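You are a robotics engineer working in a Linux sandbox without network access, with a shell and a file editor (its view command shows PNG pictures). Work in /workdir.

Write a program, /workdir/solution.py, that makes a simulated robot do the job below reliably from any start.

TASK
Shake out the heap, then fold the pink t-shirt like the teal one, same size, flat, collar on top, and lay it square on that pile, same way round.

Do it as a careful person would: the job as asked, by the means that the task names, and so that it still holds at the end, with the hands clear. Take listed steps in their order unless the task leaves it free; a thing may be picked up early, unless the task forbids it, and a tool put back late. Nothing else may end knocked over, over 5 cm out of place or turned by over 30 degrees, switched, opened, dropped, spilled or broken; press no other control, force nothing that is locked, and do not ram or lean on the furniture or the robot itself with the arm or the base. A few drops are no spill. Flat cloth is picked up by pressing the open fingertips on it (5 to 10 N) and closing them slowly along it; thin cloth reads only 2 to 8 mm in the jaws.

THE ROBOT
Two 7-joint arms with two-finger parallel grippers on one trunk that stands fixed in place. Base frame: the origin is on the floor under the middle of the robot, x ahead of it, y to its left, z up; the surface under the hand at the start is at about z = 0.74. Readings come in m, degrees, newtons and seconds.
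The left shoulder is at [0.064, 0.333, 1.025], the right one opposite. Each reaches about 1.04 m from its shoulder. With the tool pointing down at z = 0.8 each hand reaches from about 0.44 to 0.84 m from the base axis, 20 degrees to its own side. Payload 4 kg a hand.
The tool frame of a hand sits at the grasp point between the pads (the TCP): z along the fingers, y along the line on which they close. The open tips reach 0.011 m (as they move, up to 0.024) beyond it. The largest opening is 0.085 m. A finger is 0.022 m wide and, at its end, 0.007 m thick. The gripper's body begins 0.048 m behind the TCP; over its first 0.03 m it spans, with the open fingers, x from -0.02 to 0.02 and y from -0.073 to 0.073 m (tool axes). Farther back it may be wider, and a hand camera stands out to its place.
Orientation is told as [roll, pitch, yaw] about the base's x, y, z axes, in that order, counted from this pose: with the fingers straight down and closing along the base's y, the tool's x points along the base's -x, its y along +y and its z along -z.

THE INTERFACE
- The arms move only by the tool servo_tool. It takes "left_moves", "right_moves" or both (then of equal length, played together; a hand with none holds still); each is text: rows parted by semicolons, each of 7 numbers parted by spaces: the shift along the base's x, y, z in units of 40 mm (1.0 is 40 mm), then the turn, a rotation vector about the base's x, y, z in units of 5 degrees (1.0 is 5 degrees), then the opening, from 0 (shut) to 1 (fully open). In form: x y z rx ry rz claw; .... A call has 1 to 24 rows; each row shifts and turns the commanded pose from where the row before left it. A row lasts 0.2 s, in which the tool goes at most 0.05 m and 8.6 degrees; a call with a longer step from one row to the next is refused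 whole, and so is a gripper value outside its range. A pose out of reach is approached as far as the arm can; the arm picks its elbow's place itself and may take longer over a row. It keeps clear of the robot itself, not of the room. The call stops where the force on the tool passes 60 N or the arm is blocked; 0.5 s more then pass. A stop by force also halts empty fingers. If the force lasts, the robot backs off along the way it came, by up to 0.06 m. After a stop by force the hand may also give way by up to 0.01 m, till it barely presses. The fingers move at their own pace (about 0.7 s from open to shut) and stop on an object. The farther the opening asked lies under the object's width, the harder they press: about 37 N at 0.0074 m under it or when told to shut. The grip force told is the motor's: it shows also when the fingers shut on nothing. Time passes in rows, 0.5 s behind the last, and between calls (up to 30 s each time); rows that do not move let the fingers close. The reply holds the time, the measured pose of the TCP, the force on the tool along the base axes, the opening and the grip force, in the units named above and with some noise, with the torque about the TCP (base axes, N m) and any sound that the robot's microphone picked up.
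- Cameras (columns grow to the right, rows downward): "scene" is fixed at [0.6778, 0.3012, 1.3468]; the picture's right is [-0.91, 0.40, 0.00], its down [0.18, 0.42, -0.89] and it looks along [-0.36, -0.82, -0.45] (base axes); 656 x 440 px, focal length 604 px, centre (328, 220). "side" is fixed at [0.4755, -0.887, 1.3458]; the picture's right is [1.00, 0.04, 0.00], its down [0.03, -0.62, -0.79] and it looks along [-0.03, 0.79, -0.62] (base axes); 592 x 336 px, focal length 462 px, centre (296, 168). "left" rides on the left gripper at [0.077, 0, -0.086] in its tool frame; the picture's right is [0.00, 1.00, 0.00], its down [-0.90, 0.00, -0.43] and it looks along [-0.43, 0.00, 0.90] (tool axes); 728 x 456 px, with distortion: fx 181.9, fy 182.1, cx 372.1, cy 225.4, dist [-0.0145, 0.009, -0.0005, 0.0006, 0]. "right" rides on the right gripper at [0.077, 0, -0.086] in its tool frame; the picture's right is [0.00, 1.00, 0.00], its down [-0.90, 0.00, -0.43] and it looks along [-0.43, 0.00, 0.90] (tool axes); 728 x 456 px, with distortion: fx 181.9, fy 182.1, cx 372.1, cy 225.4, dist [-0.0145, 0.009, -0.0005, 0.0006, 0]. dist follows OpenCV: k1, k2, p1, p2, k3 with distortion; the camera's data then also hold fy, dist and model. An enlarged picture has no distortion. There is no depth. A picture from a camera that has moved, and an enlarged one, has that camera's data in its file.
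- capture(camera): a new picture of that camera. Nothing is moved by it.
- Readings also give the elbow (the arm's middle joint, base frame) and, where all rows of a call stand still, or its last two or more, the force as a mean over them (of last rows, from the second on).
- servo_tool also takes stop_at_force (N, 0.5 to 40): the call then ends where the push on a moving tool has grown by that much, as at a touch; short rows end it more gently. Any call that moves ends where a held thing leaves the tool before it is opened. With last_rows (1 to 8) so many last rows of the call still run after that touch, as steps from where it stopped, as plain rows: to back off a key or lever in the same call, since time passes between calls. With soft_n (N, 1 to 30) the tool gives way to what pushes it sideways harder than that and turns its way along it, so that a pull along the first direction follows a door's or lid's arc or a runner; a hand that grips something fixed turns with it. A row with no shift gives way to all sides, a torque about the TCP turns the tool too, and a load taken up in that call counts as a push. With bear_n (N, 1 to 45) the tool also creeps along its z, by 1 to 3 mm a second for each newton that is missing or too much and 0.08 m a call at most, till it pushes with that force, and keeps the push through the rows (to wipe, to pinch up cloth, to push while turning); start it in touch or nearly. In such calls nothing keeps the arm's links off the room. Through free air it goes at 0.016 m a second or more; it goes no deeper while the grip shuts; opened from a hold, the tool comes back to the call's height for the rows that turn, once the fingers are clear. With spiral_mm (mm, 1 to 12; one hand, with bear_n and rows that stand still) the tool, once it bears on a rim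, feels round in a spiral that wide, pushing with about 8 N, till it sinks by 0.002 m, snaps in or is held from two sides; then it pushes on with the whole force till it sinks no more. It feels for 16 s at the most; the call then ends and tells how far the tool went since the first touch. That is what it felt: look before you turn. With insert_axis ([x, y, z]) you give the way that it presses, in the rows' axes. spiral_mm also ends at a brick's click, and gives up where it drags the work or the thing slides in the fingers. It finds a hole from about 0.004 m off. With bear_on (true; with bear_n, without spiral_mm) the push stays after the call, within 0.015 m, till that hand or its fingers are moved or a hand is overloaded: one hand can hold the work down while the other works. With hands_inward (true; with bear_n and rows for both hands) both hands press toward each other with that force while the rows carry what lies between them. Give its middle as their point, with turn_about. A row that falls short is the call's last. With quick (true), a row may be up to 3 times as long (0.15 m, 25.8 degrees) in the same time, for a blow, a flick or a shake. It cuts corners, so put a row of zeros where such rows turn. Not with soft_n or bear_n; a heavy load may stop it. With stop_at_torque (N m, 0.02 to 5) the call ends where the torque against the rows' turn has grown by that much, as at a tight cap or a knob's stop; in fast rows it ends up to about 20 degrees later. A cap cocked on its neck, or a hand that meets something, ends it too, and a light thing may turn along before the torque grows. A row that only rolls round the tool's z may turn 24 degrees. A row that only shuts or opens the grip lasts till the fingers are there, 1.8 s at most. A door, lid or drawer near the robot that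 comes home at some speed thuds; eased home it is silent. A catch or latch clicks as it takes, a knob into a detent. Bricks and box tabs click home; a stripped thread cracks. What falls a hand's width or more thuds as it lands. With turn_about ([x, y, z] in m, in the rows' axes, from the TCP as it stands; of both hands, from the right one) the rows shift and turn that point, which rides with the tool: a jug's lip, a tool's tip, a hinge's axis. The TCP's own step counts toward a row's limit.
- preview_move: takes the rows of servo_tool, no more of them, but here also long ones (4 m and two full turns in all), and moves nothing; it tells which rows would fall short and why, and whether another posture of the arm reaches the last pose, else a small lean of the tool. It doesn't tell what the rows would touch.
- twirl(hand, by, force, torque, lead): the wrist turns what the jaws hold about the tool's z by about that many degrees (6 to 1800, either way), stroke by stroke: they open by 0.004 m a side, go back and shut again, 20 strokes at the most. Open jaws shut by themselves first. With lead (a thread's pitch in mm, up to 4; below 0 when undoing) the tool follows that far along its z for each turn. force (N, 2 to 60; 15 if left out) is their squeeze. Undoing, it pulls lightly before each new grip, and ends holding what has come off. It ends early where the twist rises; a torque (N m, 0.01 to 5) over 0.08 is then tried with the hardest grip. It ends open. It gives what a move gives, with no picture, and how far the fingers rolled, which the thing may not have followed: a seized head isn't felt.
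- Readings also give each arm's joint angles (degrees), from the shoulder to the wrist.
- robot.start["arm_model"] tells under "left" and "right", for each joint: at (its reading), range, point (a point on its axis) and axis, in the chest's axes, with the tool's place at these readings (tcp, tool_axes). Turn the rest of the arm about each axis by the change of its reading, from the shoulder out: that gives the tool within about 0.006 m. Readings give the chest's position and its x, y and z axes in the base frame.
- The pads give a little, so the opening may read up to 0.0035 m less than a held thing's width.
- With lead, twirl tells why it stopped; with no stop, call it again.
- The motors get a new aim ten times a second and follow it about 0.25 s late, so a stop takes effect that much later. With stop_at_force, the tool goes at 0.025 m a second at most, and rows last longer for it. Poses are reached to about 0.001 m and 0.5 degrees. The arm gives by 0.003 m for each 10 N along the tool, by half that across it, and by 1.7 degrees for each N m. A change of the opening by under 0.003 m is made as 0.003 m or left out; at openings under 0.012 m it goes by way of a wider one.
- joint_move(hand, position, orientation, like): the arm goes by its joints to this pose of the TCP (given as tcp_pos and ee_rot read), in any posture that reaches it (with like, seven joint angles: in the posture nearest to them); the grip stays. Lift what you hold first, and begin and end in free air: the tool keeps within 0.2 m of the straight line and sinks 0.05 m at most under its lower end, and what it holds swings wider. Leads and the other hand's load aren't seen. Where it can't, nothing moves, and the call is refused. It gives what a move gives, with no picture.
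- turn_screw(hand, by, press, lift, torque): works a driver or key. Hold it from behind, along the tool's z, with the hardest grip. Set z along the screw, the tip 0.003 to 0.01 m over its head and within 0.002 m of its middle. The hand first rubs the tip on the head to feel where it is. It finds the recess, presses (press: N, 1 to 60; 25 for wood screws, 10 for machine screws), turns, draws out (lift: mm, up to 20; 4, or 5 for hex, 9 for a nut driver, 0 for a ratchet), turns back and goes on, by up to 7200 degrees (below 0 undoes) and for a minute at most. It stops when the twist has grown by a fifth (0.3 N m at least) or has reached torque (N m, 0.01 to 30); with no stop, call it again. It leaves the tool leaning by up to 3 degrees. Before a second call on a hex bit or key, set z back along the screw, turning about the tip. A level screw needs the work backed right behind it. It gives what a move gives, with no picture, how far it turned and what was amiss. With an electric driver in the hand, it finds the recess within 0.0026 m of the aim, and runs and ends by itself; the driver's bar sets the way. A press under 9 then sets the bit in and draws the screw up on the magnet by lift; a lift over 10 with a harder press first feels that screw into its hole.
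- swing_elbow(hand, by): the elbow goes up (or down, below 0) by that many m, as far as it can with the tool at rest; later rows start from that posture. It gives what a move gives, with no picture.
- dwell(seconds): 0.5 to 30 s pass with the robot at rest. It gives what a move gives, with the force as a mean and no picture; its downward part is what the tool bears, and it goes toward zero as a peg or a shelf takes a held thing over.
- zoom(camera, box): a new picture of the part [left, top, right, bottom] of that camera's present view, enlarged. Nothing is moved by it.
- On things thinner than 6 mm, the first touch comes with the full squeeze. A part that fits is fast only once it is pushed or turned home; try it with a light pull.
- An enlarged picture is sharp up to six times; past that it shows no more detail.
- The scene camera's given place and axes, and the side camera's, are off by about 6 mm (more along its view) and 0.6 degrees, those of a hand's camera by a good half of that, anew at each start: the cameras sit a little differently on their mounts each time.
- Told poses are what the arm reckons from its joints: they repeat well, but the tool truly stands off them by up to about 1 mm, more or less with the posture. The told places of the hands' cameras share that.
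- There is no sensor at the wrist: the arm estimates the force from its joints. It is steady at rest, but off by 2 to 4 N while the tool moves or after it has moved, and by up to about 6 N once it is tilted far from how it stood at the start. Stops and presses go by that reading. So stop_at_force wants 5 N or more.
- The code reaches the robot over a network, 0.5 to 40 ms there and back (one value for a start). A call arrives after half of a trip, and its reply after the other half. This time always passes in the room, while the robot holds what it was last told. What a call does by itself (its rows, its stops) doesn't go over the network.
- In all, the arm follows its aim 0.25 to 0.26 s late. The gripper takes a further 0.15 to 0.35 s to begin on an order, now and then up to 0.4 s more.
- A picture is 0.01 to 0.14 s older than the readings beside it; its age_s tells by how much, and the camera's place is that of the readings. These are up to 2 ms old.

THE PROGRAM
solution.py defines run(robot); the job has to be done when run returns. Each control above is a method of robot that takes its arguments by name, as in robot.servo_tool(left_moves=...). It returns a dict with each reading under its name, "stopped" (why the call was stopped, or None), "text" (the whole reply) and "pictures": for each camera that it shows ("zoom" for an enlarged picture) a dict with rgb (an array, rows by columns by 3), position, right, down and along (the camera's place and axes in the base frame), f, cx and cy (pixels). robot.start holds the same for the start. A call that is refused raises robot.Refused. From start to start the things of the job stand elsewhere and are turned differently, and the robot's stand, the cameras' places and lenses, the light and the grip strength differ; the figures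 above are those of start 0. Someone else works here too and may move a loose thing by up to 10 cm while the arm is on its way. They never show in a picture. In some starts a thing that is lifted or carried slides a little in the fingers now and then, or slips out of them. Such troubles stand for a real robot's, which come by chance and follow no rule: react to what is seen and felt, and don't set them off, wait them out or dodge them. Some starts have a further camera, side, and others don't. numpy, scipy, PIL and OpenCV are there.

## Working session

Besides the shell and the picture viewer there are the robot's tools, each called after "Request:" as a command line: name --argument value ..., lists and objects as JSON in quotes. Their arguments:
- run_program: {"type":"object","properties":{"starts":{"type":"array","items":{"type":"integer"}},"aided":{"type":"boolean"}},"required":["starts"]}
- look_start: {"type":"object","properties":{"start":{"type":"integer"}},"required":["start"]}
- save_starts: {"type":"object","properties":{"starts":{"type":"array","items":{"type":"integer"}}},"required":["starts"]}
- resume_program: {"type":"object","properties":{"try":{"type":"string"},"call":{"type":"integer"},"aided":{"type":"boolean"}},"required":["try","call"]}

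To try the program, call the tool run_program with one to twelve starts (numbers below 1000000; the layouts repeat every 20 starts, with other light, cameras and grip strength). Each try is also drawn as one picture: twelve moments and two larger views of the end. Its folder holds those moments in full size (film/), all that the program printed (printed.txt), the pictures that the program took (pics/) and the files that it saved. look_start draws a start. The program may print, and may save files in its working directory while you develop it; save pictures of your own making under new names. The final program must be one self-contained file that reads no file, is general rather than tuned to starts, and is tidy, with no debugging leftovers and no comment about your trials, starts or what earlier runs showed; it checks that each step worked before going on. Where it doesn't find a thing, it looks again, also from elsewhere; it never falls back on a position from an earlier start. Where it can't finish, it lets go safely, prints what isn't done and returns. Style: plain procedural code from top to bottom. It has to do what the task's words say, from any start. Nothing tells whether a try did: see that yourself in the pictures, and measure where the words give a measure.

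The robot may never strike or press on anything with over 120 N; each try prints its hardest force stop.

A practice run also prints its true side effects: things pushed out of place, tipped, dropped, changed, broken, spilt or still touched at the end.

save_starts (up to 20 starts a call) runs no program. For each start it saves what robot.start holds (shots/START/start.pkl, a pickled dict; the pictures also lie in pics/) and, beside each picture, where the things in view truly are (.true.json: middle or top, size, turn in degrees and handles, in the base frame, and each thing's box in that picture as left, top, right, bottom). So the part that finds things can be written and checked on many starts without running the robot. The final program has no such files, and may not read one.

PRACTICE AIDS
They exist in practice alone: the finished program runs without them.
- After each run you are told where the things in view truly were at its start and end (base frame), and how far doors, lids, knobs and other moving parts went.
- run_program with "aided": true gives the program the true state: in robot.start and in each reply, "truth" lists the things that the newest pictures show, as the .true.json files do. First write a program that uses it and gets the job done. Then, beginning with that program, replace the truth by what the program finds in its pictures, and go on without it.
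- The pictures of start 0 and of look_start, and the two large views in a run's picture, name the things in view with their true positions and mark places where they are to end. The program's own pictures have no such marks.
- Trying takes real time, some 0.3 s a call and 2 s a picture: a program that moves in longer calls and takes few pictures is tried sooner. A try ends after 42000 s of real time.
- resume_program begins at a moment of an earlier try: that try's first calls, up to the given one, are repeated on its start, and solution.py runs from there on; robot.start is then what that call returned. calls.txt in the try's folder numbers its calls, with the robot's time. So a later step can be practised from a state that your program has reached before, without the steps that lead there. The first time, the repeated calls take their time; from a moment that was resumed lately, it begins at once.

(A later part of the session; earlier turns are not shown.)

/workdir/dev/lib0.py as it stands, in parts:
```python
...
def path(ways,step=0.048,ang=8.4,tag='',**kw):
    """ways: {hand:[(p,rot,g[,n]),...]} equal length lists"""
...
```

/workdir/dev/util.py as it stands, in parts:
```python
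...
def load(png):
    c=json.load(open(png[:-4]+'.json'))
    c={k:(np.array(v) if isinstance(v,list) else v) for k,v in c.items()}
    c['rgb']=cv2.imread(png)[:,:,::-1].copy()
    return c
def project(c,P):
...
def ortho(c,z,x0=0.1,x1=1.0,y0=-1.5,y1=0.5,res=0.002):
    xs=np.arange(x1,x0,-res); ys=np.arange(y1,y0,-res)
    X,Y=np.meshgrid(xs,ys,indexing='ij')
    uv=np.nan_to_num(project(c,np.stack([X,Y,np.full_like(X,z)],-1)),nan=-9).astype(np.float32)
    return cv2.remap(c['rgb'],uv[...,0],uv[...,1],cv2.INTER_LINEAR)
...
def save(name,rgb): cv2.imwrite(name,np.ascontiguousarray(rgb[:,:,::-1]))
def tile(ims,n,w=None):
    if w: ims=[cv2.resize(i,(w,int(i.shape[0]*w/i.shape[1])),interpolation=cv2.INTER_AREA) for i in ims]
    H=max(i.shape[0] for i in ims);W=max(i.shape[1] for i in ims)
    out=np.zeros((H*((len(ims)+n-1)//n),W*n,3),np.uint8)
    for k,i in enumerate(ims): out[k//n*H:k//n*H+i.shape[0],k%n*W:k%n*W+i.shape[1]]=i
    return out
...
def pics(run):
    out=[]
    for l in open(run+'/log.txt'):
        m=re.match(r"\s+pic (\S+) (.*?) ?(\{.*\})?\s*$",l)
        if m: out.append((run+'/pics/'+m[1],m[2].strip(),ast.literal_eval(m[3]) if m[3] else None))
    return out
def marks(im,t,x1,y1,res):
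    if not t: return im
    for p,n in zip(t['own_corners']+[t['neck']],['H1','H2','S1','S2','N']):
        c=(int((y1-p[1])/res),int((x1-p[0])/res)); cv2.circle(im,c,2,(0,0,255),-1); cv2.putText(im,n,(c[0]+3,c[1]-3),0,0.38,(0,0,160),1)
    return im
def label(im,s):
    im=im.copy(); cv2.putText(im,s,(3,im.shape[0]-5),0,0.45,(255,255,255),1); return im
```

```bash
cd /workdir; cat solution.py; cat dev/kin.py; cat dev/mock0.py
```

```text
import sys; sys.path.insert(0,'/workdir/dev')
from lib1 import *
import traceback
WATCH=W([0.57,-0.06,1.18],-38,75,0,1)
def zooms(h,pts,tag=''):
    c=cap(h,tag=tag)
    uv=project(c,np.array(pts,float)); uv=uv[np.isfinite(uv).all(1)]
    if len(uv)<2: return c
    lo=np.clip(uv.min(0),0,[700,430]); hi=np.clip(uv.max(0),lo+20,[728,456])
    try: cap(h,[*lo,*hi],tag)
    except Exception as e: log('zoom',e)
    return c
def table_mask(c,z=0.746):
    P=plane(z); return P,biggest(sample(c,pink(c['rgb']),P))
def top(tag,y=-0.65):
    go({'right':[W([0.5,y,1.2],0,5,0,1)],'left':[A('left',[0.5,-0.05,1.1],g=1,lo=20)]},step=0.12,tag='look')
    c=cap('right',tag=tag); P,m=table_mask(c)
    if m.any():
        q=P[m]; lo=q.min(0)-0.03; hi=q.max(0)+0.03; mid=(lo+hi)/2
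        for a,b in((lo[1],hi[1]),(lo[1],mid[1]),(mid[1],hi[1])):
            zooms('right',[[x,y,0.745] for x in(lo[0],hi[0]) for y in(a,b)],tag)
    return P,m
def tip(P,m,d):
    q=P[m][:,:2]; s=q@d; e=q[s>s.max()-0.008].mean(0)
    near=q[np.linalg.norm(q-e,axis=1)<0.06].mean(0); u=(near-e)/np.linalg.norm(near-e)
    return e+u*0.025,u
def near_az(u,ref):
    a=np.degrees(np.arctan2(u[1],u[0])); return ref+(a-ref+90)%180-90
def shake(hs,v):
    v=np.array(v,float)
    go({h:[W(S['cmd'][h][:3]+v*s) for s in(1,-1,1,-1,0)] for h in hs},step=0.145,tag='shake')
def measure(h):
    p=tcp(h); c=zooms('left',[[p[0]+a,p[1],z] for a in(-.2,.2) for z in(0.74,p[2])],'hang'); low=hang_low(c,p); t=S['tr']
    lt=np.array(t['own_corners']); log('   low',low,'truth',lt[lt[:,2].argmin()])
    L=p[2]-lt[:,2].min()
    if low is not None and abs(p[2]-low[2]-L)<0.08: L=p[2]-low[2]
    return L
def late(): 
    if time.time()-S['t0']>6000: raise RuntimeError('late')
def lay(D,yl,hang,fling):
    z=min(1.5,0.8+hang)
    ys={'left':yl,'right':yl-D}
    if fling:
        go({h:[A(h,[0.28,y,z],lo=60)] for h,y in ys.items()},step=0.1,tag='back')
        go({h:[A(h,[0.58,y,z-0.12],lo=60),A(h,[0.66,y,1.14],lo=50),A(h,[0.5,y,0.98],lo=30),A(h,[0.27,y,0.79],lo=10)] for h,y in ys.items()},step=0.13,tag='fling')
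    else:
        go({h:[A(h,[0.58,y,z],lo=60),A(h,[0.59,y,1.28],lo=55),A(h,[0.66,y,1.2],lo=50),A(h,[0.27,y,0.79],lo=10)] for h,y in ys.items()},step=0.06,tag='lay')
    cap('left',tag='laid')
    go({h:[W(g=0.6)] for h in ys},tag='open')
    go({h:[W(S['cmd'][h][:3]+[-0.03,0,0.02]),W(S['cmd'][h][:3]+[-0.02,0,0.2])] for h in ys},step=0.08,tag='up')
def work(robot):
    k=runid(); R='right'; Lf='left'
    jmove(Lf,WATCH['p'],-38,75,like=[38,5,0,110,0,-10,0])
    jmove(R,[0.5,-0.6,1.1],-30,10,like=[-30,20,0,90,0,50,0])
    P,m=table_mask(cap(R),0.78); c=P[m].mean(0); log('heap',c,S['tr']['centre'])
    teal_=[t for t in (S['r']['truth']['things'] if isinstance(S['r']['truth'],dict) else S['r']['truth']) if 'teal' in t['name']]
    edge=-0.25
    if teal_:
        a=np.radians(teal_[0]['yaw']+90); edge=teal_[0]['centre'][1]-0.143*abs(np.cos(a))-0.186*abs(np.sin(a))
    yl=min(-0.22,edge-0.05); log('edge',edge)
    z=[0.79,0.80,0.81][k%3]
    go({R:[A(R,[c[0],c[1],0.92],g=0.8),A(R,[c[0],c[1],z],g=0.8)]},step=0.07,tag='down')
    go({R:[W(g=0)]},tag='shut')
    go({R:[A(R,[0.53,-0.5,1.0]),A(R,[0.52,-0.6,1.42],lo=50)]},step=0.12,tag='lift')
    shake([R],[0,0.07,0.0])
    L=min(measure(R),0.66); log('L1',L)
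    go({R:[A(R,[0.5,-0.4-L,0.76+L],lo=40),A(R,[0.5,-0.42,0.82],lo=10)]},step=0.09,tag='lay1')
    go({R:[W(g=1)]},tag='open')
    go({R:[W(S['cmd'][R][:3]+[0,0,0.2])]},step=0.12,tag='up')
    P,m=top('bundle'); late()
    go({Lf:[WATCH]},step=0.12)
    p,u=tip(P,m,np.array([0,-1.]))
    log('P1',p,u)
    pinch({R:(p,near_az(u,azim(R,p)))},rows=1+k%2*2,tag='P1'); cap(R,tag='P1 held')
    go({R:[A(R,[0.5,p[1]+0.1,1.05]),A(R,[0.52,-0.42,1.72],az=-20)]},step=0.12,tag='lift')
    if k%4<2: shake([R],[0,0.07,0.0])
    else: dwell(0.5)
    L=measure(R); log('L2',L); late()
    y0=min(-0.33,yl-0.08)
    go({R:[A(R,[0.46,y0,0.75+L],az=-20),A(R,[0.52,y0-0.25,0.75+L-0.27],lo=50)],Lf:[A(Lf,[0.55,0.0,1.08],lo=50),A(Lf,[0.42,y0+0.08,0.98],lo=30)]},step=0.08,tag='drag')
    c=zooms(Lf,[[x,y,0.745] for x in(.3,.7) for y in(y0+.1,y0-.3)],'tip2')
    P,m=table_mask(c); p,u=tip(P,m,np.array([-0.2,1.])); log('P2',p,u)
    pinch({Lf:(p,near_az(u,azim(Lf,p)))},rows=1+k%2*2,tag='P2'); cap(Lf,tag='P2 held')
    D=L-0.05
    go({Lf:[A(Lf,[0.45,-0.3,1.05]),A(Lf,[0.42,yl,1.4],lo=60)],R:[A(R,[0.5,-0.7,1.4],lo=50),A(R,[0.42,yl-D+0.05,1.4],lo=60)]},step=0.1,tag='spread')
    go({R:[W([0.42,yl-D,1.4])],Lf:[W()]},tag='stretch')
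    cap(Lf,tag='diag'); cap('scene'); late()
    lay(D,yl,0.6,k//2%2)
    P,m=top('diag'); late()
    oc=np.array(S['tr']['own_corners'])[:,:2]; q=P[m][:,:2]
    i=oc[:,1].argmax(); j={0:1,1:0,2:3,3:2}[i]
    if i<2 and k%3==0:
        j=2 if np.linalg.norm(oc[2]-oc[i])<np.linalg.norm(oc[3]-oc[i]) else 3
    log('second hold',i,j,oc)
    T={}
    for h,e in((Lf,oc[i]),(R,oc[j])):
        dd=np.linalg.norm(q-e,axis=1); u=q[dd<0.07+dd.min()].mean(0)-e; u/=np.linalg.norm(u)+1e-9
        p=e+0.028*u; T[h]=(p,near_az(u,azim(h,p)))
    D=np.linalg.norm(T[Lf][0]-T[R][0]); log('T',T,D)
    pinch(T,rows=1+k%2*2,tag='pair'); cap(Lf,tag='held'); cap(R,tag='held')
    yl2=min(yl-(0.12 if (i<2 and j<2) else 0),-0.25)
    go({Lf:[A(Lf,[*T[Lf][0],0.95]),A(Lf,[0.42,yl2,1.5],lo=60)],R:[A(R,[*T[R][0],0.95]),A(R,[0.42,yl2-D,1.5],lo=60)]},step=0.1,tag='lift')
    shake([Lf,R],[0.06,0,0])
    cap(Lf,tag='pair hang'); cap('scene'); late()
    lay(D,yl2,0.72,k//2%2)
    top('final')
def run(robot):
    init(robot)
    try: work(robot)
    except Exception: print(traceback.format_exc())
    print('end',time.strftime('%X'))
import numpy as np, pickle
from scipy.spatial.transform import Rotation as Rot
R0=np.diag([-1.,1.,-1.])
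ST=pickle.load(open('/workdir/shots/0/start.pkl','rb'))
def E(e): return Rot.from_euler('xyz',e,degrees=True).as_matrix()@R0
def rod(a,t):
    K=np.array([[0,-a[2],a[1]],[a[2],0,-a[0]],[-a[1],a[0],0]])
    return np.eye(3)+np.sin(t)*K+(1-np.cos(t))*K@K
def fk(h,q,st=ST):
    m=st['arm_model'][h]; R=np.eye(3); t=np.array(st['chest position'],float); P=[];A=[]
    for i in range(7):
        a=np.array(m['axis'][i]);a/=np.linalg.norm(a);p=np.array(m['point'][i])
        P.append(R@p+t);A.append(R@a)
        r=rod(a,np.radians(q[i]-m['at'][i]))
        t=t+R@(p-r@p);R=R@r
    return R@np.array(m['tcp'])+t, R@np.array(m['tool_axes']).T, np.array(P), np.array(A)
def ik(h,p,R,q0,st=ST,n=100):
    q=np.array(q0,float); rg=np.array(st['arm_model'][h]['range'])
    for _ in range(n):
        t,r,P,A=fk(h,q,st)
        e=np.r_[p-t,0.3*Rot.from_matrix(R@r.T).as_rotvec()]
        if np.linalg.norm(e)<2e-4 and _>3: break
        J=np.r_[np.cross(A,t-P).T,0.3*A.T]
        dq=np.degrees(J.T@np.linalg.solve(J@J.T+1e-3*np.eye(6),e))
        if _<3:
            z=np.zeros(7); z[2]=-0.1*q[2]; dq+=z-np.linalg.pinv(J)@J@z
        dq*=min(1,15/np.abs(dq).max())
        q=np.clip(q+dq,rg[:,0]+3,rg[:,1]-3)
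    return q,np.linalg.norm(e)
if __name__=='__main__':
    np.set_printoptions(precision=3,suppress=True)
    print(fk('right',[13.6, -18.8, 27.1, 82.4, -11.4, 46.7, -160.0])[:3])
    print(fk('left',[154.2, -90.7, 24.2, 104.1, 70.9, 92.6, 175.5])[:3])
    print(E([-0.6, -60.2, -84.6]))
    for e,p in [([0,60,90],[0.45,0.1,1.15]),([0,90,90],[0.45,0.1,1.15]),([0,90,120],[0.35,0.1,1.2]),([0,70,110],[0.35,0.1,1.3])]:
        q,err=ik('left',np.array(p),E(e),[51.9, 24.1, 4.5, 76.2, -1.9, 79.7, 0]); print(e,p,q,err,fk('left',q)[2][[3,5]])
import sys,os,pickle,numpy as np,cv2,importlib.util
from scipy.spatial.transform import Rotation as Rot
sys.path.insert(0,'/workdir/dev')
import kin
class Mock:
    class Refused(Exception): pass
    def __init__(s,k=0):
        s.start=pickle.load(open(f'/workdir/shots/{k}/start.pkl','rb'))
        s.tr=[{'name':'pink t-shirt','centre':[.56,-.43,.78],'own_corners':[[.55,-.8,.74],[.25,-1.1,.74],[.25,-.28,.74],[.8,-.85,.74]],'neck':[.6,-.5,.74],'lies_open':.5},{'name':'folded teal t-shirt','centre':[.55,-.03,.77],'yaw':-89}]
        if k%2: s.tr[0]['own_corners']=[[.25,-.28,.74],[.55,-.6,.74],[.8,-.55,.74],[.25,-1.1,.74]]
        s.start['truth']=s.tr
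        s.p={h:np.array(s.start[h+'_tcp_pos']) for h in('left','right')}; s.R={h:Rot.identity() for h in s.p}; s.q={h:np.array(s.start[h+'_joint angles']) for h in s.p}; s.g={h:1 for h in s.p}; s.t=0; s.n=0
    def rep(s):
        r={'stopped':None,'text':'','time':s.t,'truth':s.tr,'pictures':{}}
        for h in s.p:
            r.update({h+'_tcp_pos':s.p[h].round(4).tolist(),h+'_ee_rot':s.R[h].as_euler('xyz',degrees=True).round(2).tolist(),h+'_ft_force':[0,0,0],h+'_grip_width':max(.004,s.g[h]*.085),h+'_gripper_force':0,h+'_joint angles':s.q[h].tolist()})
        return r
    def solve(s,h):
        q,e=kin.ik(h,s.p[h],s.R[h].as_matrix()@kin.R0,s.q[h]); dq=np.abs(q-s.q[h]).max(); s.q[h]=q
        w=np.linalg.norm(kin.fk(h,q)[2][5]-kin.fk(h,q)[2][1])
        if e>2e-3 or w<0.38: print('IK',h,round(e,3),'w',round(w,2),s.p[h],q.round())
        return dq
    def joint_move(s,hand,position,orientation,like=None):
        s.p[hand]=np.array(position); s.R[hand]=Rot.from_euler('xyz',orientation,degrees=True)
        if like: s.q[hand]=np.array(like)
        s.solve(hand); return s.rep()
    def servo_tool(s,left_moves=None,right_moves=None,quick=False,**kw):
        M={h:np.array([[float(v) for v in r.split()] for r in m.split(';')]) for h,m in(('left',left_moves),('right',right_moves)) if m}
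        for i in range(len(next(iter(M.values())))):
            dq=0
            for h,m in M.items():
                assert len(m)<=24 and np.linalg.norm(m[i,:3])*.04<=(.15 if quick else .05) and np.linalg.norm(m[i,3:6])*5<=(25.8 if quick else 8.6) and 0<=m[i,6]<=1
                s.p[h]=s.p[h]+m[i,:3]*.04; s.R[h]=Rot.from_rotvec(m[i,3:6]*5,degrees=True)*s.R[h]; s.g[h]=m[i,6]; dq=max(dq,s.solve(h))
                if s.p[h][0]>0.6 and s.p[h][2]>1.3: print('SHELF',h,s.p[h])
            s.t+=max(.2,dq/50)
        s.t+=.5
        return s.rep()
    def dwell(s,seconds): s.t+=seconds+.5; return s.rep()
    def capture(s,camera):
        c=dict(s.start['pictures'][camera])
        if camera in s.p:
            R=s.R[camera].as_matrix()@kin.R0
            c.update(position=s.p[camera]+R@[.077,0,-.086],right=R@[0,1,0],down=R@[-.9027,0,-.4303],along=R@[-.4303,0,.9027])
        import lib1
        im=np.full_like(c['rgb'],180)
        P=np.array([[.45,-.75,.745],[.5,-.8,.745],[.55,-.75,.745],[.55,-.4,.745],[.48,-.35,.745],[.45,-.4,.745]])
        uv=lib1.project(c,P)
        if np.isfinite(uv).all(): cv2.fillPoly(im,[uv.astype(np.int32)],(190,100,105))
        c['rgb']=im; s.n+=1; open(f'pics/{s.n:03d}_{camera}.png','w')
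        r=s.rep(); r['pictures']={camera:c}; return r
    def zoom(s,camera,box):
        r=s.capture(camera); r['pictures']={'zoom':r['pictures'][camera]}; return r
if __name__=='__main__':
    k=int(sys.argv[1]); d=f'/tmp/mock/x_start{k}'; os.system(f'rm -rf {d}; mkdir -p {d}/pics'); os.chdir(d)
    sp=importlib.util.spec_from_file_location('solution','/workdir/solution.py'); m=importlib.util.module_from_spec(sp); sp.loader.exec_module(m)
    r=Mock(k); m.run(r); print('T',r.t)
```

View /workdir/start0/pics/000_scene.png

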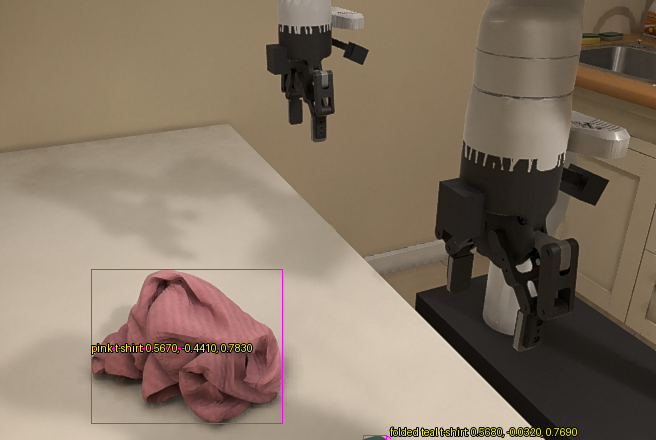

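```bash
cd /workdir; cat > /tmp/v.py <<'E'
import sys; sys.path.insert(0,'/workdir/dev')
from util import *
ims=[]
for k in [0,2,3,4,5,6,7,8,9,10,11]:
    ps=pics(f'runs/005_start{k}')
    for tag in ('diag','final'):
        f=[p for p in ps if p[1]==tag and 'right' in p[0]]
        if not f: continue
        c=load(f[-1][0].replace('.json','.png')); im=ortho(c,0.745,0.12,1.0,-1.25,0.1,0.0035)
        ims.append(label(marks(im,f[-1][2],1.0,0.1,0.0035),f'{k} {tag}'))
save('view/a.png',tile(ims,4))
E
python3 /tmp/v.py; ls runs/005_start6 runs/005_start6/pics; cat runs/005_start6/log.txt | cut -c1-220 | grep -v '^     [lr]:' | head -90
```

```text
runs/005_start6:
calls.txt
film
film.png
log.txt
pics
printed.txt
solution.py

runs/005_start6/pics:
000_left.json
000_left.png
000_right.json
000_right.png
000_scene.json
000_scene.png
000_side.json
000_side.png
005_right.json
005_right.png
011_left.json
011_left.png
012_zoom.json
012_zoom.png
019_right.json
019_right.png
020_right.json
020_right.png
021_zoom.json
021_zoom.png
022_right.json
022_right.png
023_zoom.json
023_zoom.png
024_right.json
024_right.png
025_zoom.json
025_zoom.png
032_right.json
032_right.png
035_left.json
035_left.png
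036_zoom.json
036_zoom.png
039_left.json
039_left.png
040_zoom.json
040_zoom.png
045_left.json
045_left.png
048_left.json
048_left.png
049_scene.json
049_scene.png
052_left.json
052_left.png
057_right.json
057_right.png
058_right.json
058_right.png
059_zoom.json
059_zoom.png
060_right.json
060_right.png
061_zoom.json
061_zoom.png
062_right.json
062_right.png
063_zoom.json
063_zoom.png
068_left.json
068_left.png
069_right.json
069_right.png
073_left.json
073_left.png
074_scene.json
074_scene.png
077_left.json
077_left.png
082_right.json
082_right.png
083_right.json
083_right.png
084_zoom.json
084_zoom.png
085_right.json
085_right.png
086_zoom.json
086_zoom.png
087_right.json
087_right.png
088_zoom.json
088_zoom.png
[jmove] real 18 sim 7.8 (+7.8)  
[jmove] real 18 sim 15.5 (+7.7)  
   pic 005_right.png  {'own_corners': [[0.524, -0.293, 0.742], [0.572, -0.423, 0.741], [0.446, -0.398, 0.743], [0.588, -0.332, 0.741]], 'neck': [0.62, -0.556, 0.749], 'lies_open': 0.13}
heap [ 0.559 -0.438  0.78 ] [0.557, -0.432, 0.781]
edge -0.12640419465039587
[down 6r] real 42 sim 17.4 (+1.9)  
[shut 1r] real 304 sim 20.1 (+2.7)  
[lift 6r] real 160 sim 22.0 (+1.9)  
[shake 5r] real 167 sim 24.2 (+2.2)  
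   pic 011_left.png hang {'own_corners': [[0.462, -0.681, 1.126], [0.471, -0.668, 1.242], [0.532, -0.744, 1.125], [0.487, -0.745, 1.068]], 'neck': [0.583, -0.769, 1.04], 'lies_open': 0.11}
   pic 012_zoom.png hang {'own_corners': [[0.454, -0.675, 1.125], [0.467, -0.666, 1.242], [0.528, -0.733, 1.122], [0.477, -0.737, 1.061]], 'neck': [0.579, -0.758, 1.034], 'lies_open': 0.1}
   low [ 0.523 -0.602  1.032] truth [ 0.477 -0.737  1.061]
L1 0.3866206896551725
[lay1 10r] real 238 sim 27.5 (+3.3)  
[open 1r] real 161 sim 30.0 (+2.5)  
[up 2r] real 47 sim 31.1 (+1.1)  
[look 3r] real 20 sim 33.7 (+2.6)  
   pic 019_right.png bundle {'own_corners': [[0.39, -0.653, 0.75], [0.422, -0.557, 0.778], [0.483, -0.709, 0.783], [0.479, -0.722, 0.741]], 'neck': [0.595, -0.787, 0.771], 'lies_open': 0.26}
   pic 020_right.png bundle {'own_corners': [[0.39, -0.653, 0.75], [0.422, -0.557, 0.778], [0.483, -0.709, 0.783], [0.479, -0.722, 0.741]], 'neck': [0.595, -0.787, 0.771], 'lies_open': 0.26}
   pic 021_zoom.png bundle {'own_corners': [[0.39, -0.653, 0.75], [0.422, -0.557, 0.778], [0.483, -0.709, 0.783], [0.479, -0.722, 0.741]], 'neck': [0.595, -0.787, 0.771], 'lies_open': 0.26}
   pic 022_right.png bundle {'own_corners': [[0.39, -0.653, 0.75], [0.422, -0.557, 0.778], [0.483, -0.709, 0.783], [0.479, -0.722, 0.741]], 'neck': [0.595, -0.787, 0.771], 'lies_open': 0.26}
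   pic 023_zoom.png bundle {'own_corners': [[0.39, -0.653, 0.75], [0.422, -0.557, 0.778], [0.483, -0.709, 0.783], [0.479, -0.722, 0.741]], 'neck': [0.595, -0.787, 0.771], 'lies_open': 0.26}
   pic 024_right.png bundle {'own_corners': [[0.39, -0.653, 0.75], [0.422, -0.557, 0.778], [0.483, -0.709, 0.783], [0.479, -0.722, 0.741]], 'neck': [0.595, -0.787, 0.771], 'lies_open': 0.26}
   pic 025_zoom.png bundle {'own_corners': [[0.39, -0.653, 0.75], [0.422, -0.557, 0.778], [0.483, -0.709, 0.783], [0.479, -0.722, 0.741]], 'neck': [0.595, -0.787, 0.771], 'lies_open': 0.26}
[ 3r] real 13 sim 36.1 (+2.4)  
P1 [ 0.588 -0.771] [-0.456  0.89 ]
[P1 over 5r] real 46 sim 38.7 (+2.6)  
[P1 down 2r] real 32 sim 39.6 (+0.9)  
     SHORT right 0.006 0.4 []
[P1 shut 1r] real 271 sim 45.1 (+5.5)  
     SHORT right 0.010 0.5 []
   pic 032_right.png P1 held {'own_corners': [[0.39, -0.654, 0.75], [0.421, -0.557, 0.778], [0.483, -0.713, 0.78], [0.479, -0.722, 0.741]], 'neck': [0.601, -0.784, 0.762], 'lies_open': 0.25}
[lift 9r] real 162 sim 48.5 (+3.4)  
[dwell] real 38 sim 49.5 (+1.0)  
   pic 035_left.png hang {'own_corners': [[0.513, -0.389, 1.039], [0.588, -0.408, 1.02], [0.578, -0.488, 1.373], [0.623, -0.46, 1.426]], 'neck': [0.526, -0.42, 1.735], 'lies_open': 0.06}
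   pic 036_zoom.png hang {'own_corners': [[0.512, -0.391, 1.039], [0.588, -0.409, 1.02], [0.578, -0.488, 1.373], [0.623, -0.46, 1.426]], 'neck': [0.526, -0.42, 1.735], 'lies_open': 0.06}
   low [ 0.562 -0.421  1.013] truth [ 0.588 -0.409  1.02 ]
L2 0.7062222222222236
[drag 9r] real 170 sim 53.4 (+3.9)  
   pic 039_left.png tip2 {'own_corners': [[0.355, -0.298, 0.742], [0.473, -0.258, 0.742], [0.545, -0.61, 0.827], [0.586, -0.578, 0.872]], 'neck': [0.534, -0.585, 1.195], 'lies_open': 0.18}
   pic 040_zoom.png tip2 {'own_corners': [[0.355, -0.298, 0.742], [0.473, -0.258, 0.742], [0.544, -0.611, 0.827], [0.587, -0.582, 0.872]], 'neck': [0.534, -0.585, 1.195], 'lies_open': 0.18}
P2 [ 0.477 -0.258] [ 0.118 -0.993]
[P2 over 3r] real 80 sim 55.3 (+1.9)  
     SHORT left 0.008 0.5 []
[P2 down 2r] real 43 sim 56.2 (+0.9)  
[P2 shut 1r] real 300 sim 61.8 (+5.6)  
     SHORT left 0.010 0.7 []
   pic 045_left.png P2 held {'own_corners': [[0.356, -0.298, 0.742], [0.478, -0.257, 0.744], [0.538, -0.608, 0.827], [0.584, -0.588, 0.871]], 'neck': [0.534, -0.585, 1.195], 'lies_open': 0.18}
[spread 7r] real 123 sim 64.2 (+2.4)  
[stretch 2r] real 44 sim 65.1 (+0.9)  
   pic 048_left.png diag {'own_corners': [[0.423, -0.289, 1.071], [0.426, -0.232, 1.374], [0.416, -0.652, 1.132], [0.417, -0.847, 1.084]], 'neck': [0.43, -0.886, 1.412], 'lies_open': 0.14}
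   pic 049_scene.png  {'own_corners': [[0.423, -0.288, 1.071], [0.426, -0.232, 1.374], [0.415, -0.652, 1.133], [0.418, -0.847, 1.083]], 'neck': [0.43, -0.886, 1.412], 'lies_open': 0.14}
[back 2r] real 84 sim 66.2 (+1.1)  
[fling 10r] real 224 sim 68.7 (+2.5)  
   pic 052_left.png laid {'own_corners': [[0.627, -0.314, 0.742], [0.264, -0.207, 0.765], [0.504, -0.657, 0.741], [0.55, -0.867, 0.747]], 'neck': [0.279, -0.892, 0.789], 'lies_open': 0.61}
[open 1r] real 130 sim 71.0 (+2.3)  
[up 4r] real 46 sim 73.1 (+2.1)  
[look 4r] real 5 sim 74.8 (+1.7)  
   pic 057_right.png diag {'own_corners': [[0.627, -0.314, 0.742], [0.242, -0.189, 0.746], [0.504, -0.657, 0.741], [0.55, -0.867, 0.747]], 'neck': [0.235, -0.886, 0.768], 'lies_open': 0.64}
   pic 058_right.png diag {'own_corners': [[0.627, -0.314, 0.742], [0.242, -0.189, 0.746], [0.504, -0.657, 0.741], [0.55, -0.867, 0.747]], 'neck': [0.235, -0.886, 0.768], 'lies_open': 0.64}
   pic 059_zoom.png diag {'own_corners': [[0.627, -0.314, 0.742], [0.242, -0.189, 0.746], [0.504, -0.657, 0.741], [0.55, -0.867, 0.747]], 'neck': [0.235, -0.886, 0.768], 'lies_open': 0.64}
   pic 060_right.png diag {'own_corners': [[0.627, -0.314, 0.742], [0.242, -0.189, 0.746], [0.504, -0.657, 0.741], [0.55, -0.867, 0.747]], 'neck': [0.235, -0.886, 0.768], 'lies_open': 0.64}
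   pic 061_zoom.png diag {'own_corners': [[0.627, -0.314, 0.742], [0.242, -0.189, 0.746], [0.504, -0.657, 0.741], [0.55, -0.867, 0.747]], 'neck': [0.235, -0.886, 0.768], 'lies_open': 0.64}
   pic 062_right.png diag {'own_corners': [[0.627, -0.314, 0.742], [0.242, -0.189, 0.746], [0.504, -0.657, 0.741], [0.55, -0.867, 0.747]], 'neck': [0.235, -0.886, 0.768], 'lies_open': 0.64}
   pic 063_zoom.png diag {'own_corners': [[0.627, -0.314, 0.742], [0.242, -0.189, 0.746], [0.504, -0.657, 0.741], [0.55, -0.867, 0.747]], 'neck': [0.235, -0.886, 0.768], 'lies_open': 0.64}
second hold 1 2 [[ 0.627 -0.314]
 [ 0.242 -0.189]
 [ 0.504 -0.657]
 [ 0.55  -0.867]]
T {'left': (array([ 0.253, -0.215]), np.float64(-67.68506577202577)), 'right': (array([ 0.477, -0.652]), np.float64(-10.980581469377341))} 0.4908005296572936
[pair over 5r] real 43 sim 77.7 (+2.9)  
[pair down 2r] real 42 sim 78.6 (+0.9)  
     SHORT right 0.006 0.3 []
[pair shut 1r] real 253 sim 82.1 (+3.5)  
     SHORT left 0.008 0.5 []
     SHORT right 0.010 0.6 []
   pic 068_left.png held {'own_corners': [[0.627, -0.33, 0.742], [0.243, -0.185, 0.741], [0.506, -0.66, 0.75], [0.56, -0.846, 0.748]], 'neck': [0.249, -0.883, 0.769], 'lies_open': 0.61}
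   pic 069_right.png held {'own_corners': [[0.627, -0.33, 0.742], [0.243, -0.185, 0.741], [0.506, -0.66, 0.75], [0.56, -0.846, 0.748]], 'neck': [0.249, -0.883, 0.769], 'lies_open': 0.61}
[lift 8r] real 184 sim 84.4 (+2.3)  
[shake 5r] real 172 sim 87.0 (+2.6)  
   pic 073_left.png pair hang {'own_corners': [[0.57, -0.534, 1.286], [0.432, -0.262, 1.458], [0.442, -0.768, 1.517], [0.437, -0.812, 1.317]], 'neck': [0.54, -0.783, 1.158], 'lies_open': 0.19}
   pic 074_scene.png  {'own_corners': [[0.547, -0.538, 1.273], [0.432, -0.261, 1.458], [0.441, -0.767, 1.518], [0.438, -0.807, 1.317]], 'neck': [0.558, -0.78, 1.165], 'lies_open': 0.18}
[back 2r] real 64 sim 88.0 (+1.0)  
[fling 10r] real 143 sim 90.6 (+2.6)  
   pic 077_left.png laid {'own_corners': [[0.526, -0.534, 0.742], [0.265, -0.222, 0.759], [0.283, -0.773, 0.775], [0.388, -0.786, 0.741]], 'neck': [0.55, -0.811, 0.742], 'lies_open': 0.34}
[open 1r] real 140 sim 92.9 (+2.3)  
[up 4r] real 60 sim 94.9 (+2.0)  
[look 4r] real 7 sim 97.6 (+2.7)  
   pic 082_right.png final {'own_corners': [[0.526, -0.534, 0.742], [0.266, -0.231, 0.742], [0.272, -0.771, 0.776], [0.388, -0.786, 0.741]], 'neck': [0.55, -0.811, 0.742], 'lies_open': 0.35}
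   pic 083_right.png final {'own_corners': [[0.526, -0.534, 0.742], [0.266, -0.231, 0.742], [0.272, -0.771, 0.776], [0.388, -0.786, 0.741]], 'neck': [0.55, -0.811, 0.742], 'lies_open': 0.35}
```

View /workdir/view/a.png

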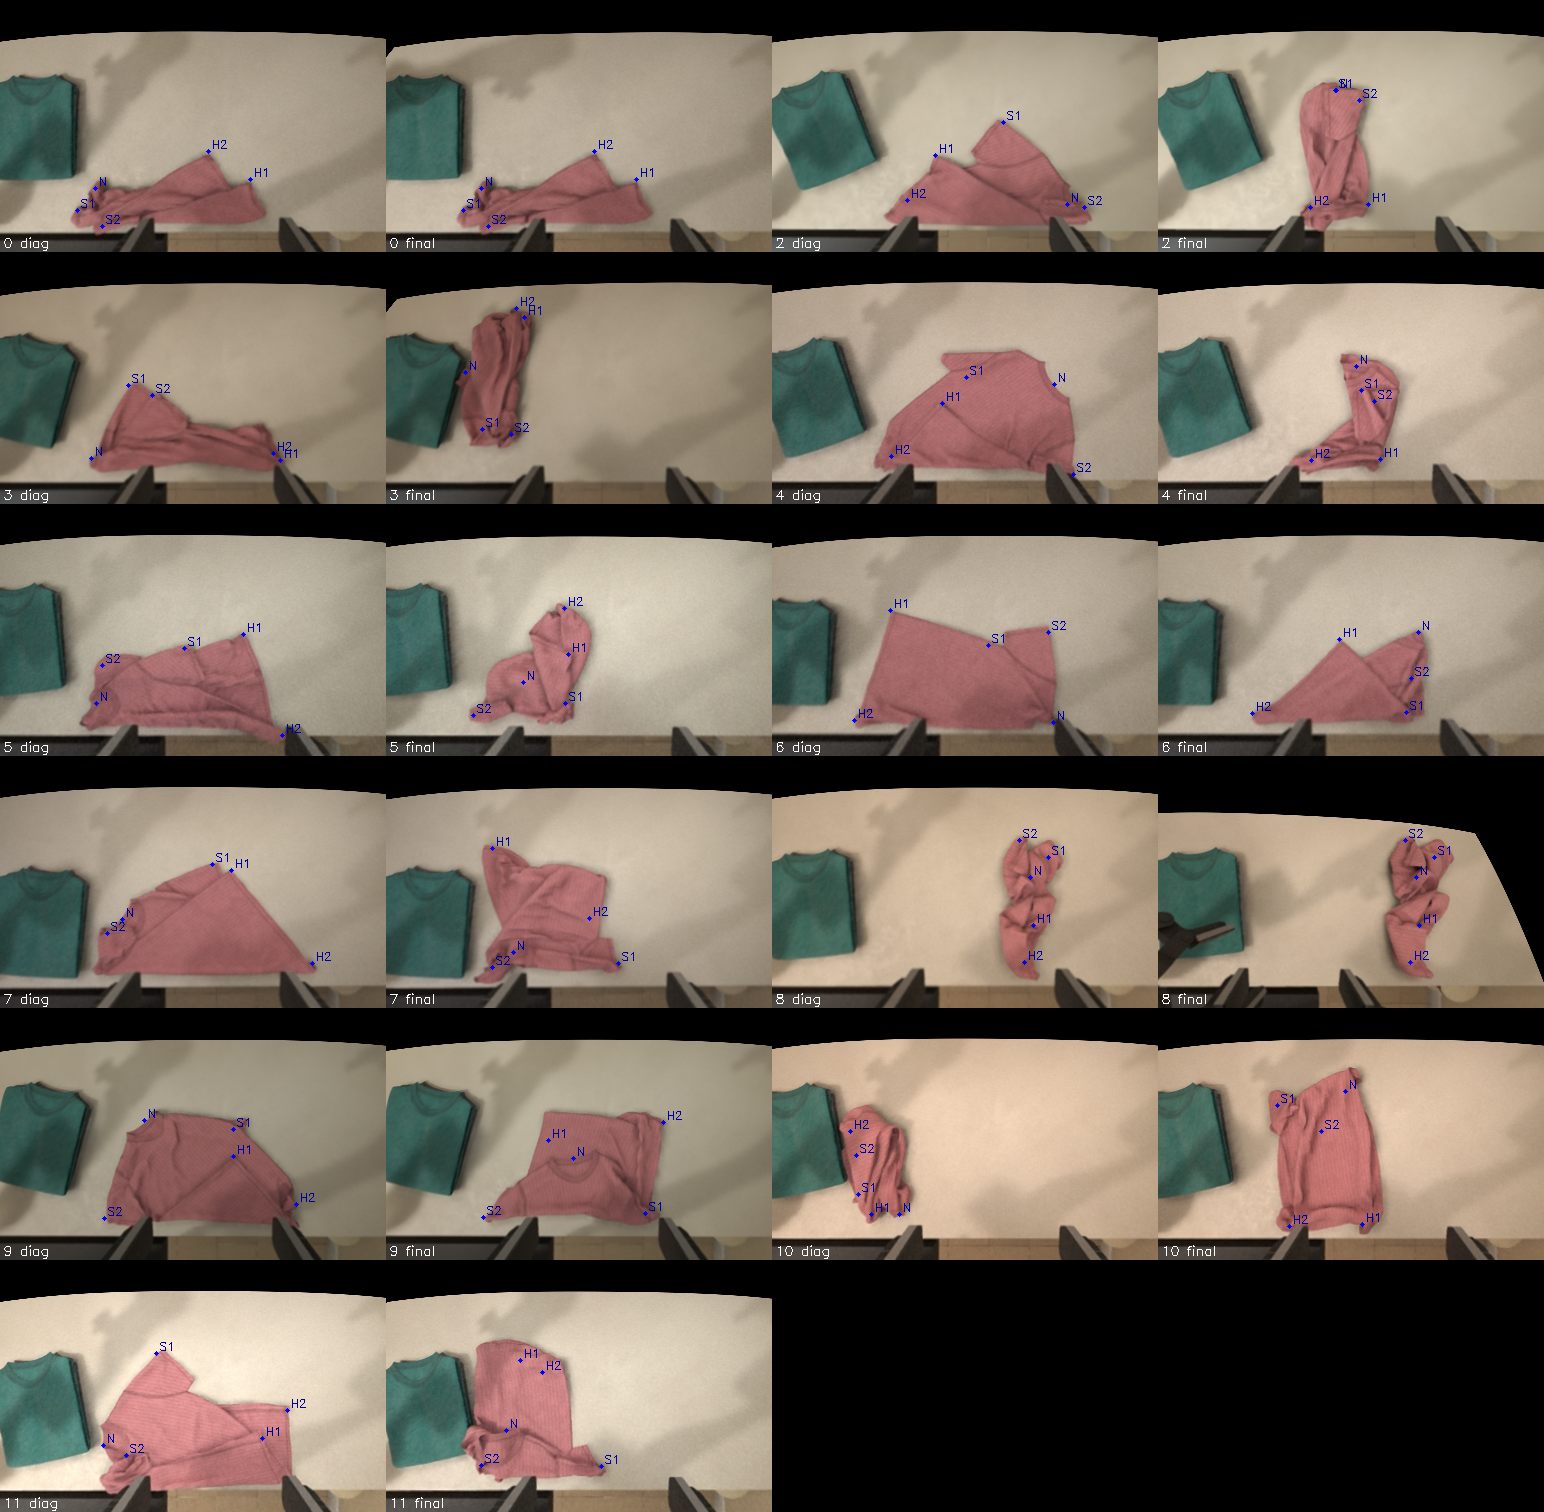

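View /workdir/start0/pics/000_left.png

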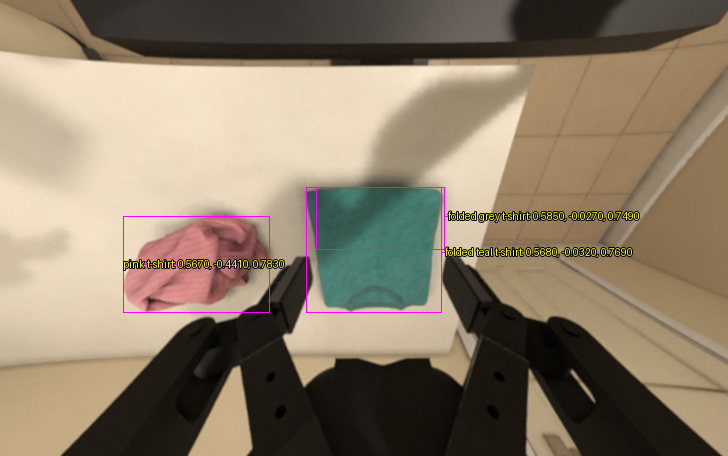

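```bash
cd /workdir; cat > dev/mosaic.py <<'E'
import sys; sys.path.insert(0,'/workdir/dev')
from util import *
def mosaic(cams,z,x0,x1,y0,y1,res):
    xs=np.arange(x1,x0,-res); ys=np.arange(y1,y0,-res)
    X,Y=np.meshgrid(xs,ys,indexing='ij'); P=np.stack([X,Y,np.full_like(X,z)],-1)
    out=np.zeros(X.shape+(3,),np.uint8)
    for c in sorted(cams,key=lambda c:c['f']):
        uv=np.nan_to_num(project(c,P),nan=-9).astype(np.float32); h,w=c['rgb'].shape[:2]
        ok=(uv[...,0]>2)&(uv[...,0]<w-3)&(uv[...,1]>2)&(uv[...,1]<h-3)
        im=cv2.remap(c['rgb'],uv[...,0],uv[...,1],cv2.INTER_LINEAR); out[ok]=im[ok]
    return out
E
cat > /tmp/v.py <<'E'
import sys; sys.path.insert(0,'/workdir/dev')
from mosaic import *
ims=[]
for k in [4,6,9,7]:
    ps=[p for p in pics(f'runs/005_start{k}') if p[1]=='diag' and 'left' not in p[0]]
    cams=[load(p[0]) for p in ps]; print([round(c['f']) for c in cams])
    im=mosaic(cams,0.745,0.17,0.72,-1.08,-0.15,0.001)
    ims.append(label(im,str(k)))
save('view/a.png',tile(ims,2))
E
python3 /tmp/v.py
```

```text
[182, 182, 452, 182, 504, 182, 507]
[182, 182, 459, 182, 548, 182, 547]
[182, 182, 479, 182, 545, 182, 544]
[182, 182, 420, 182, 567, 182, 570]
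```

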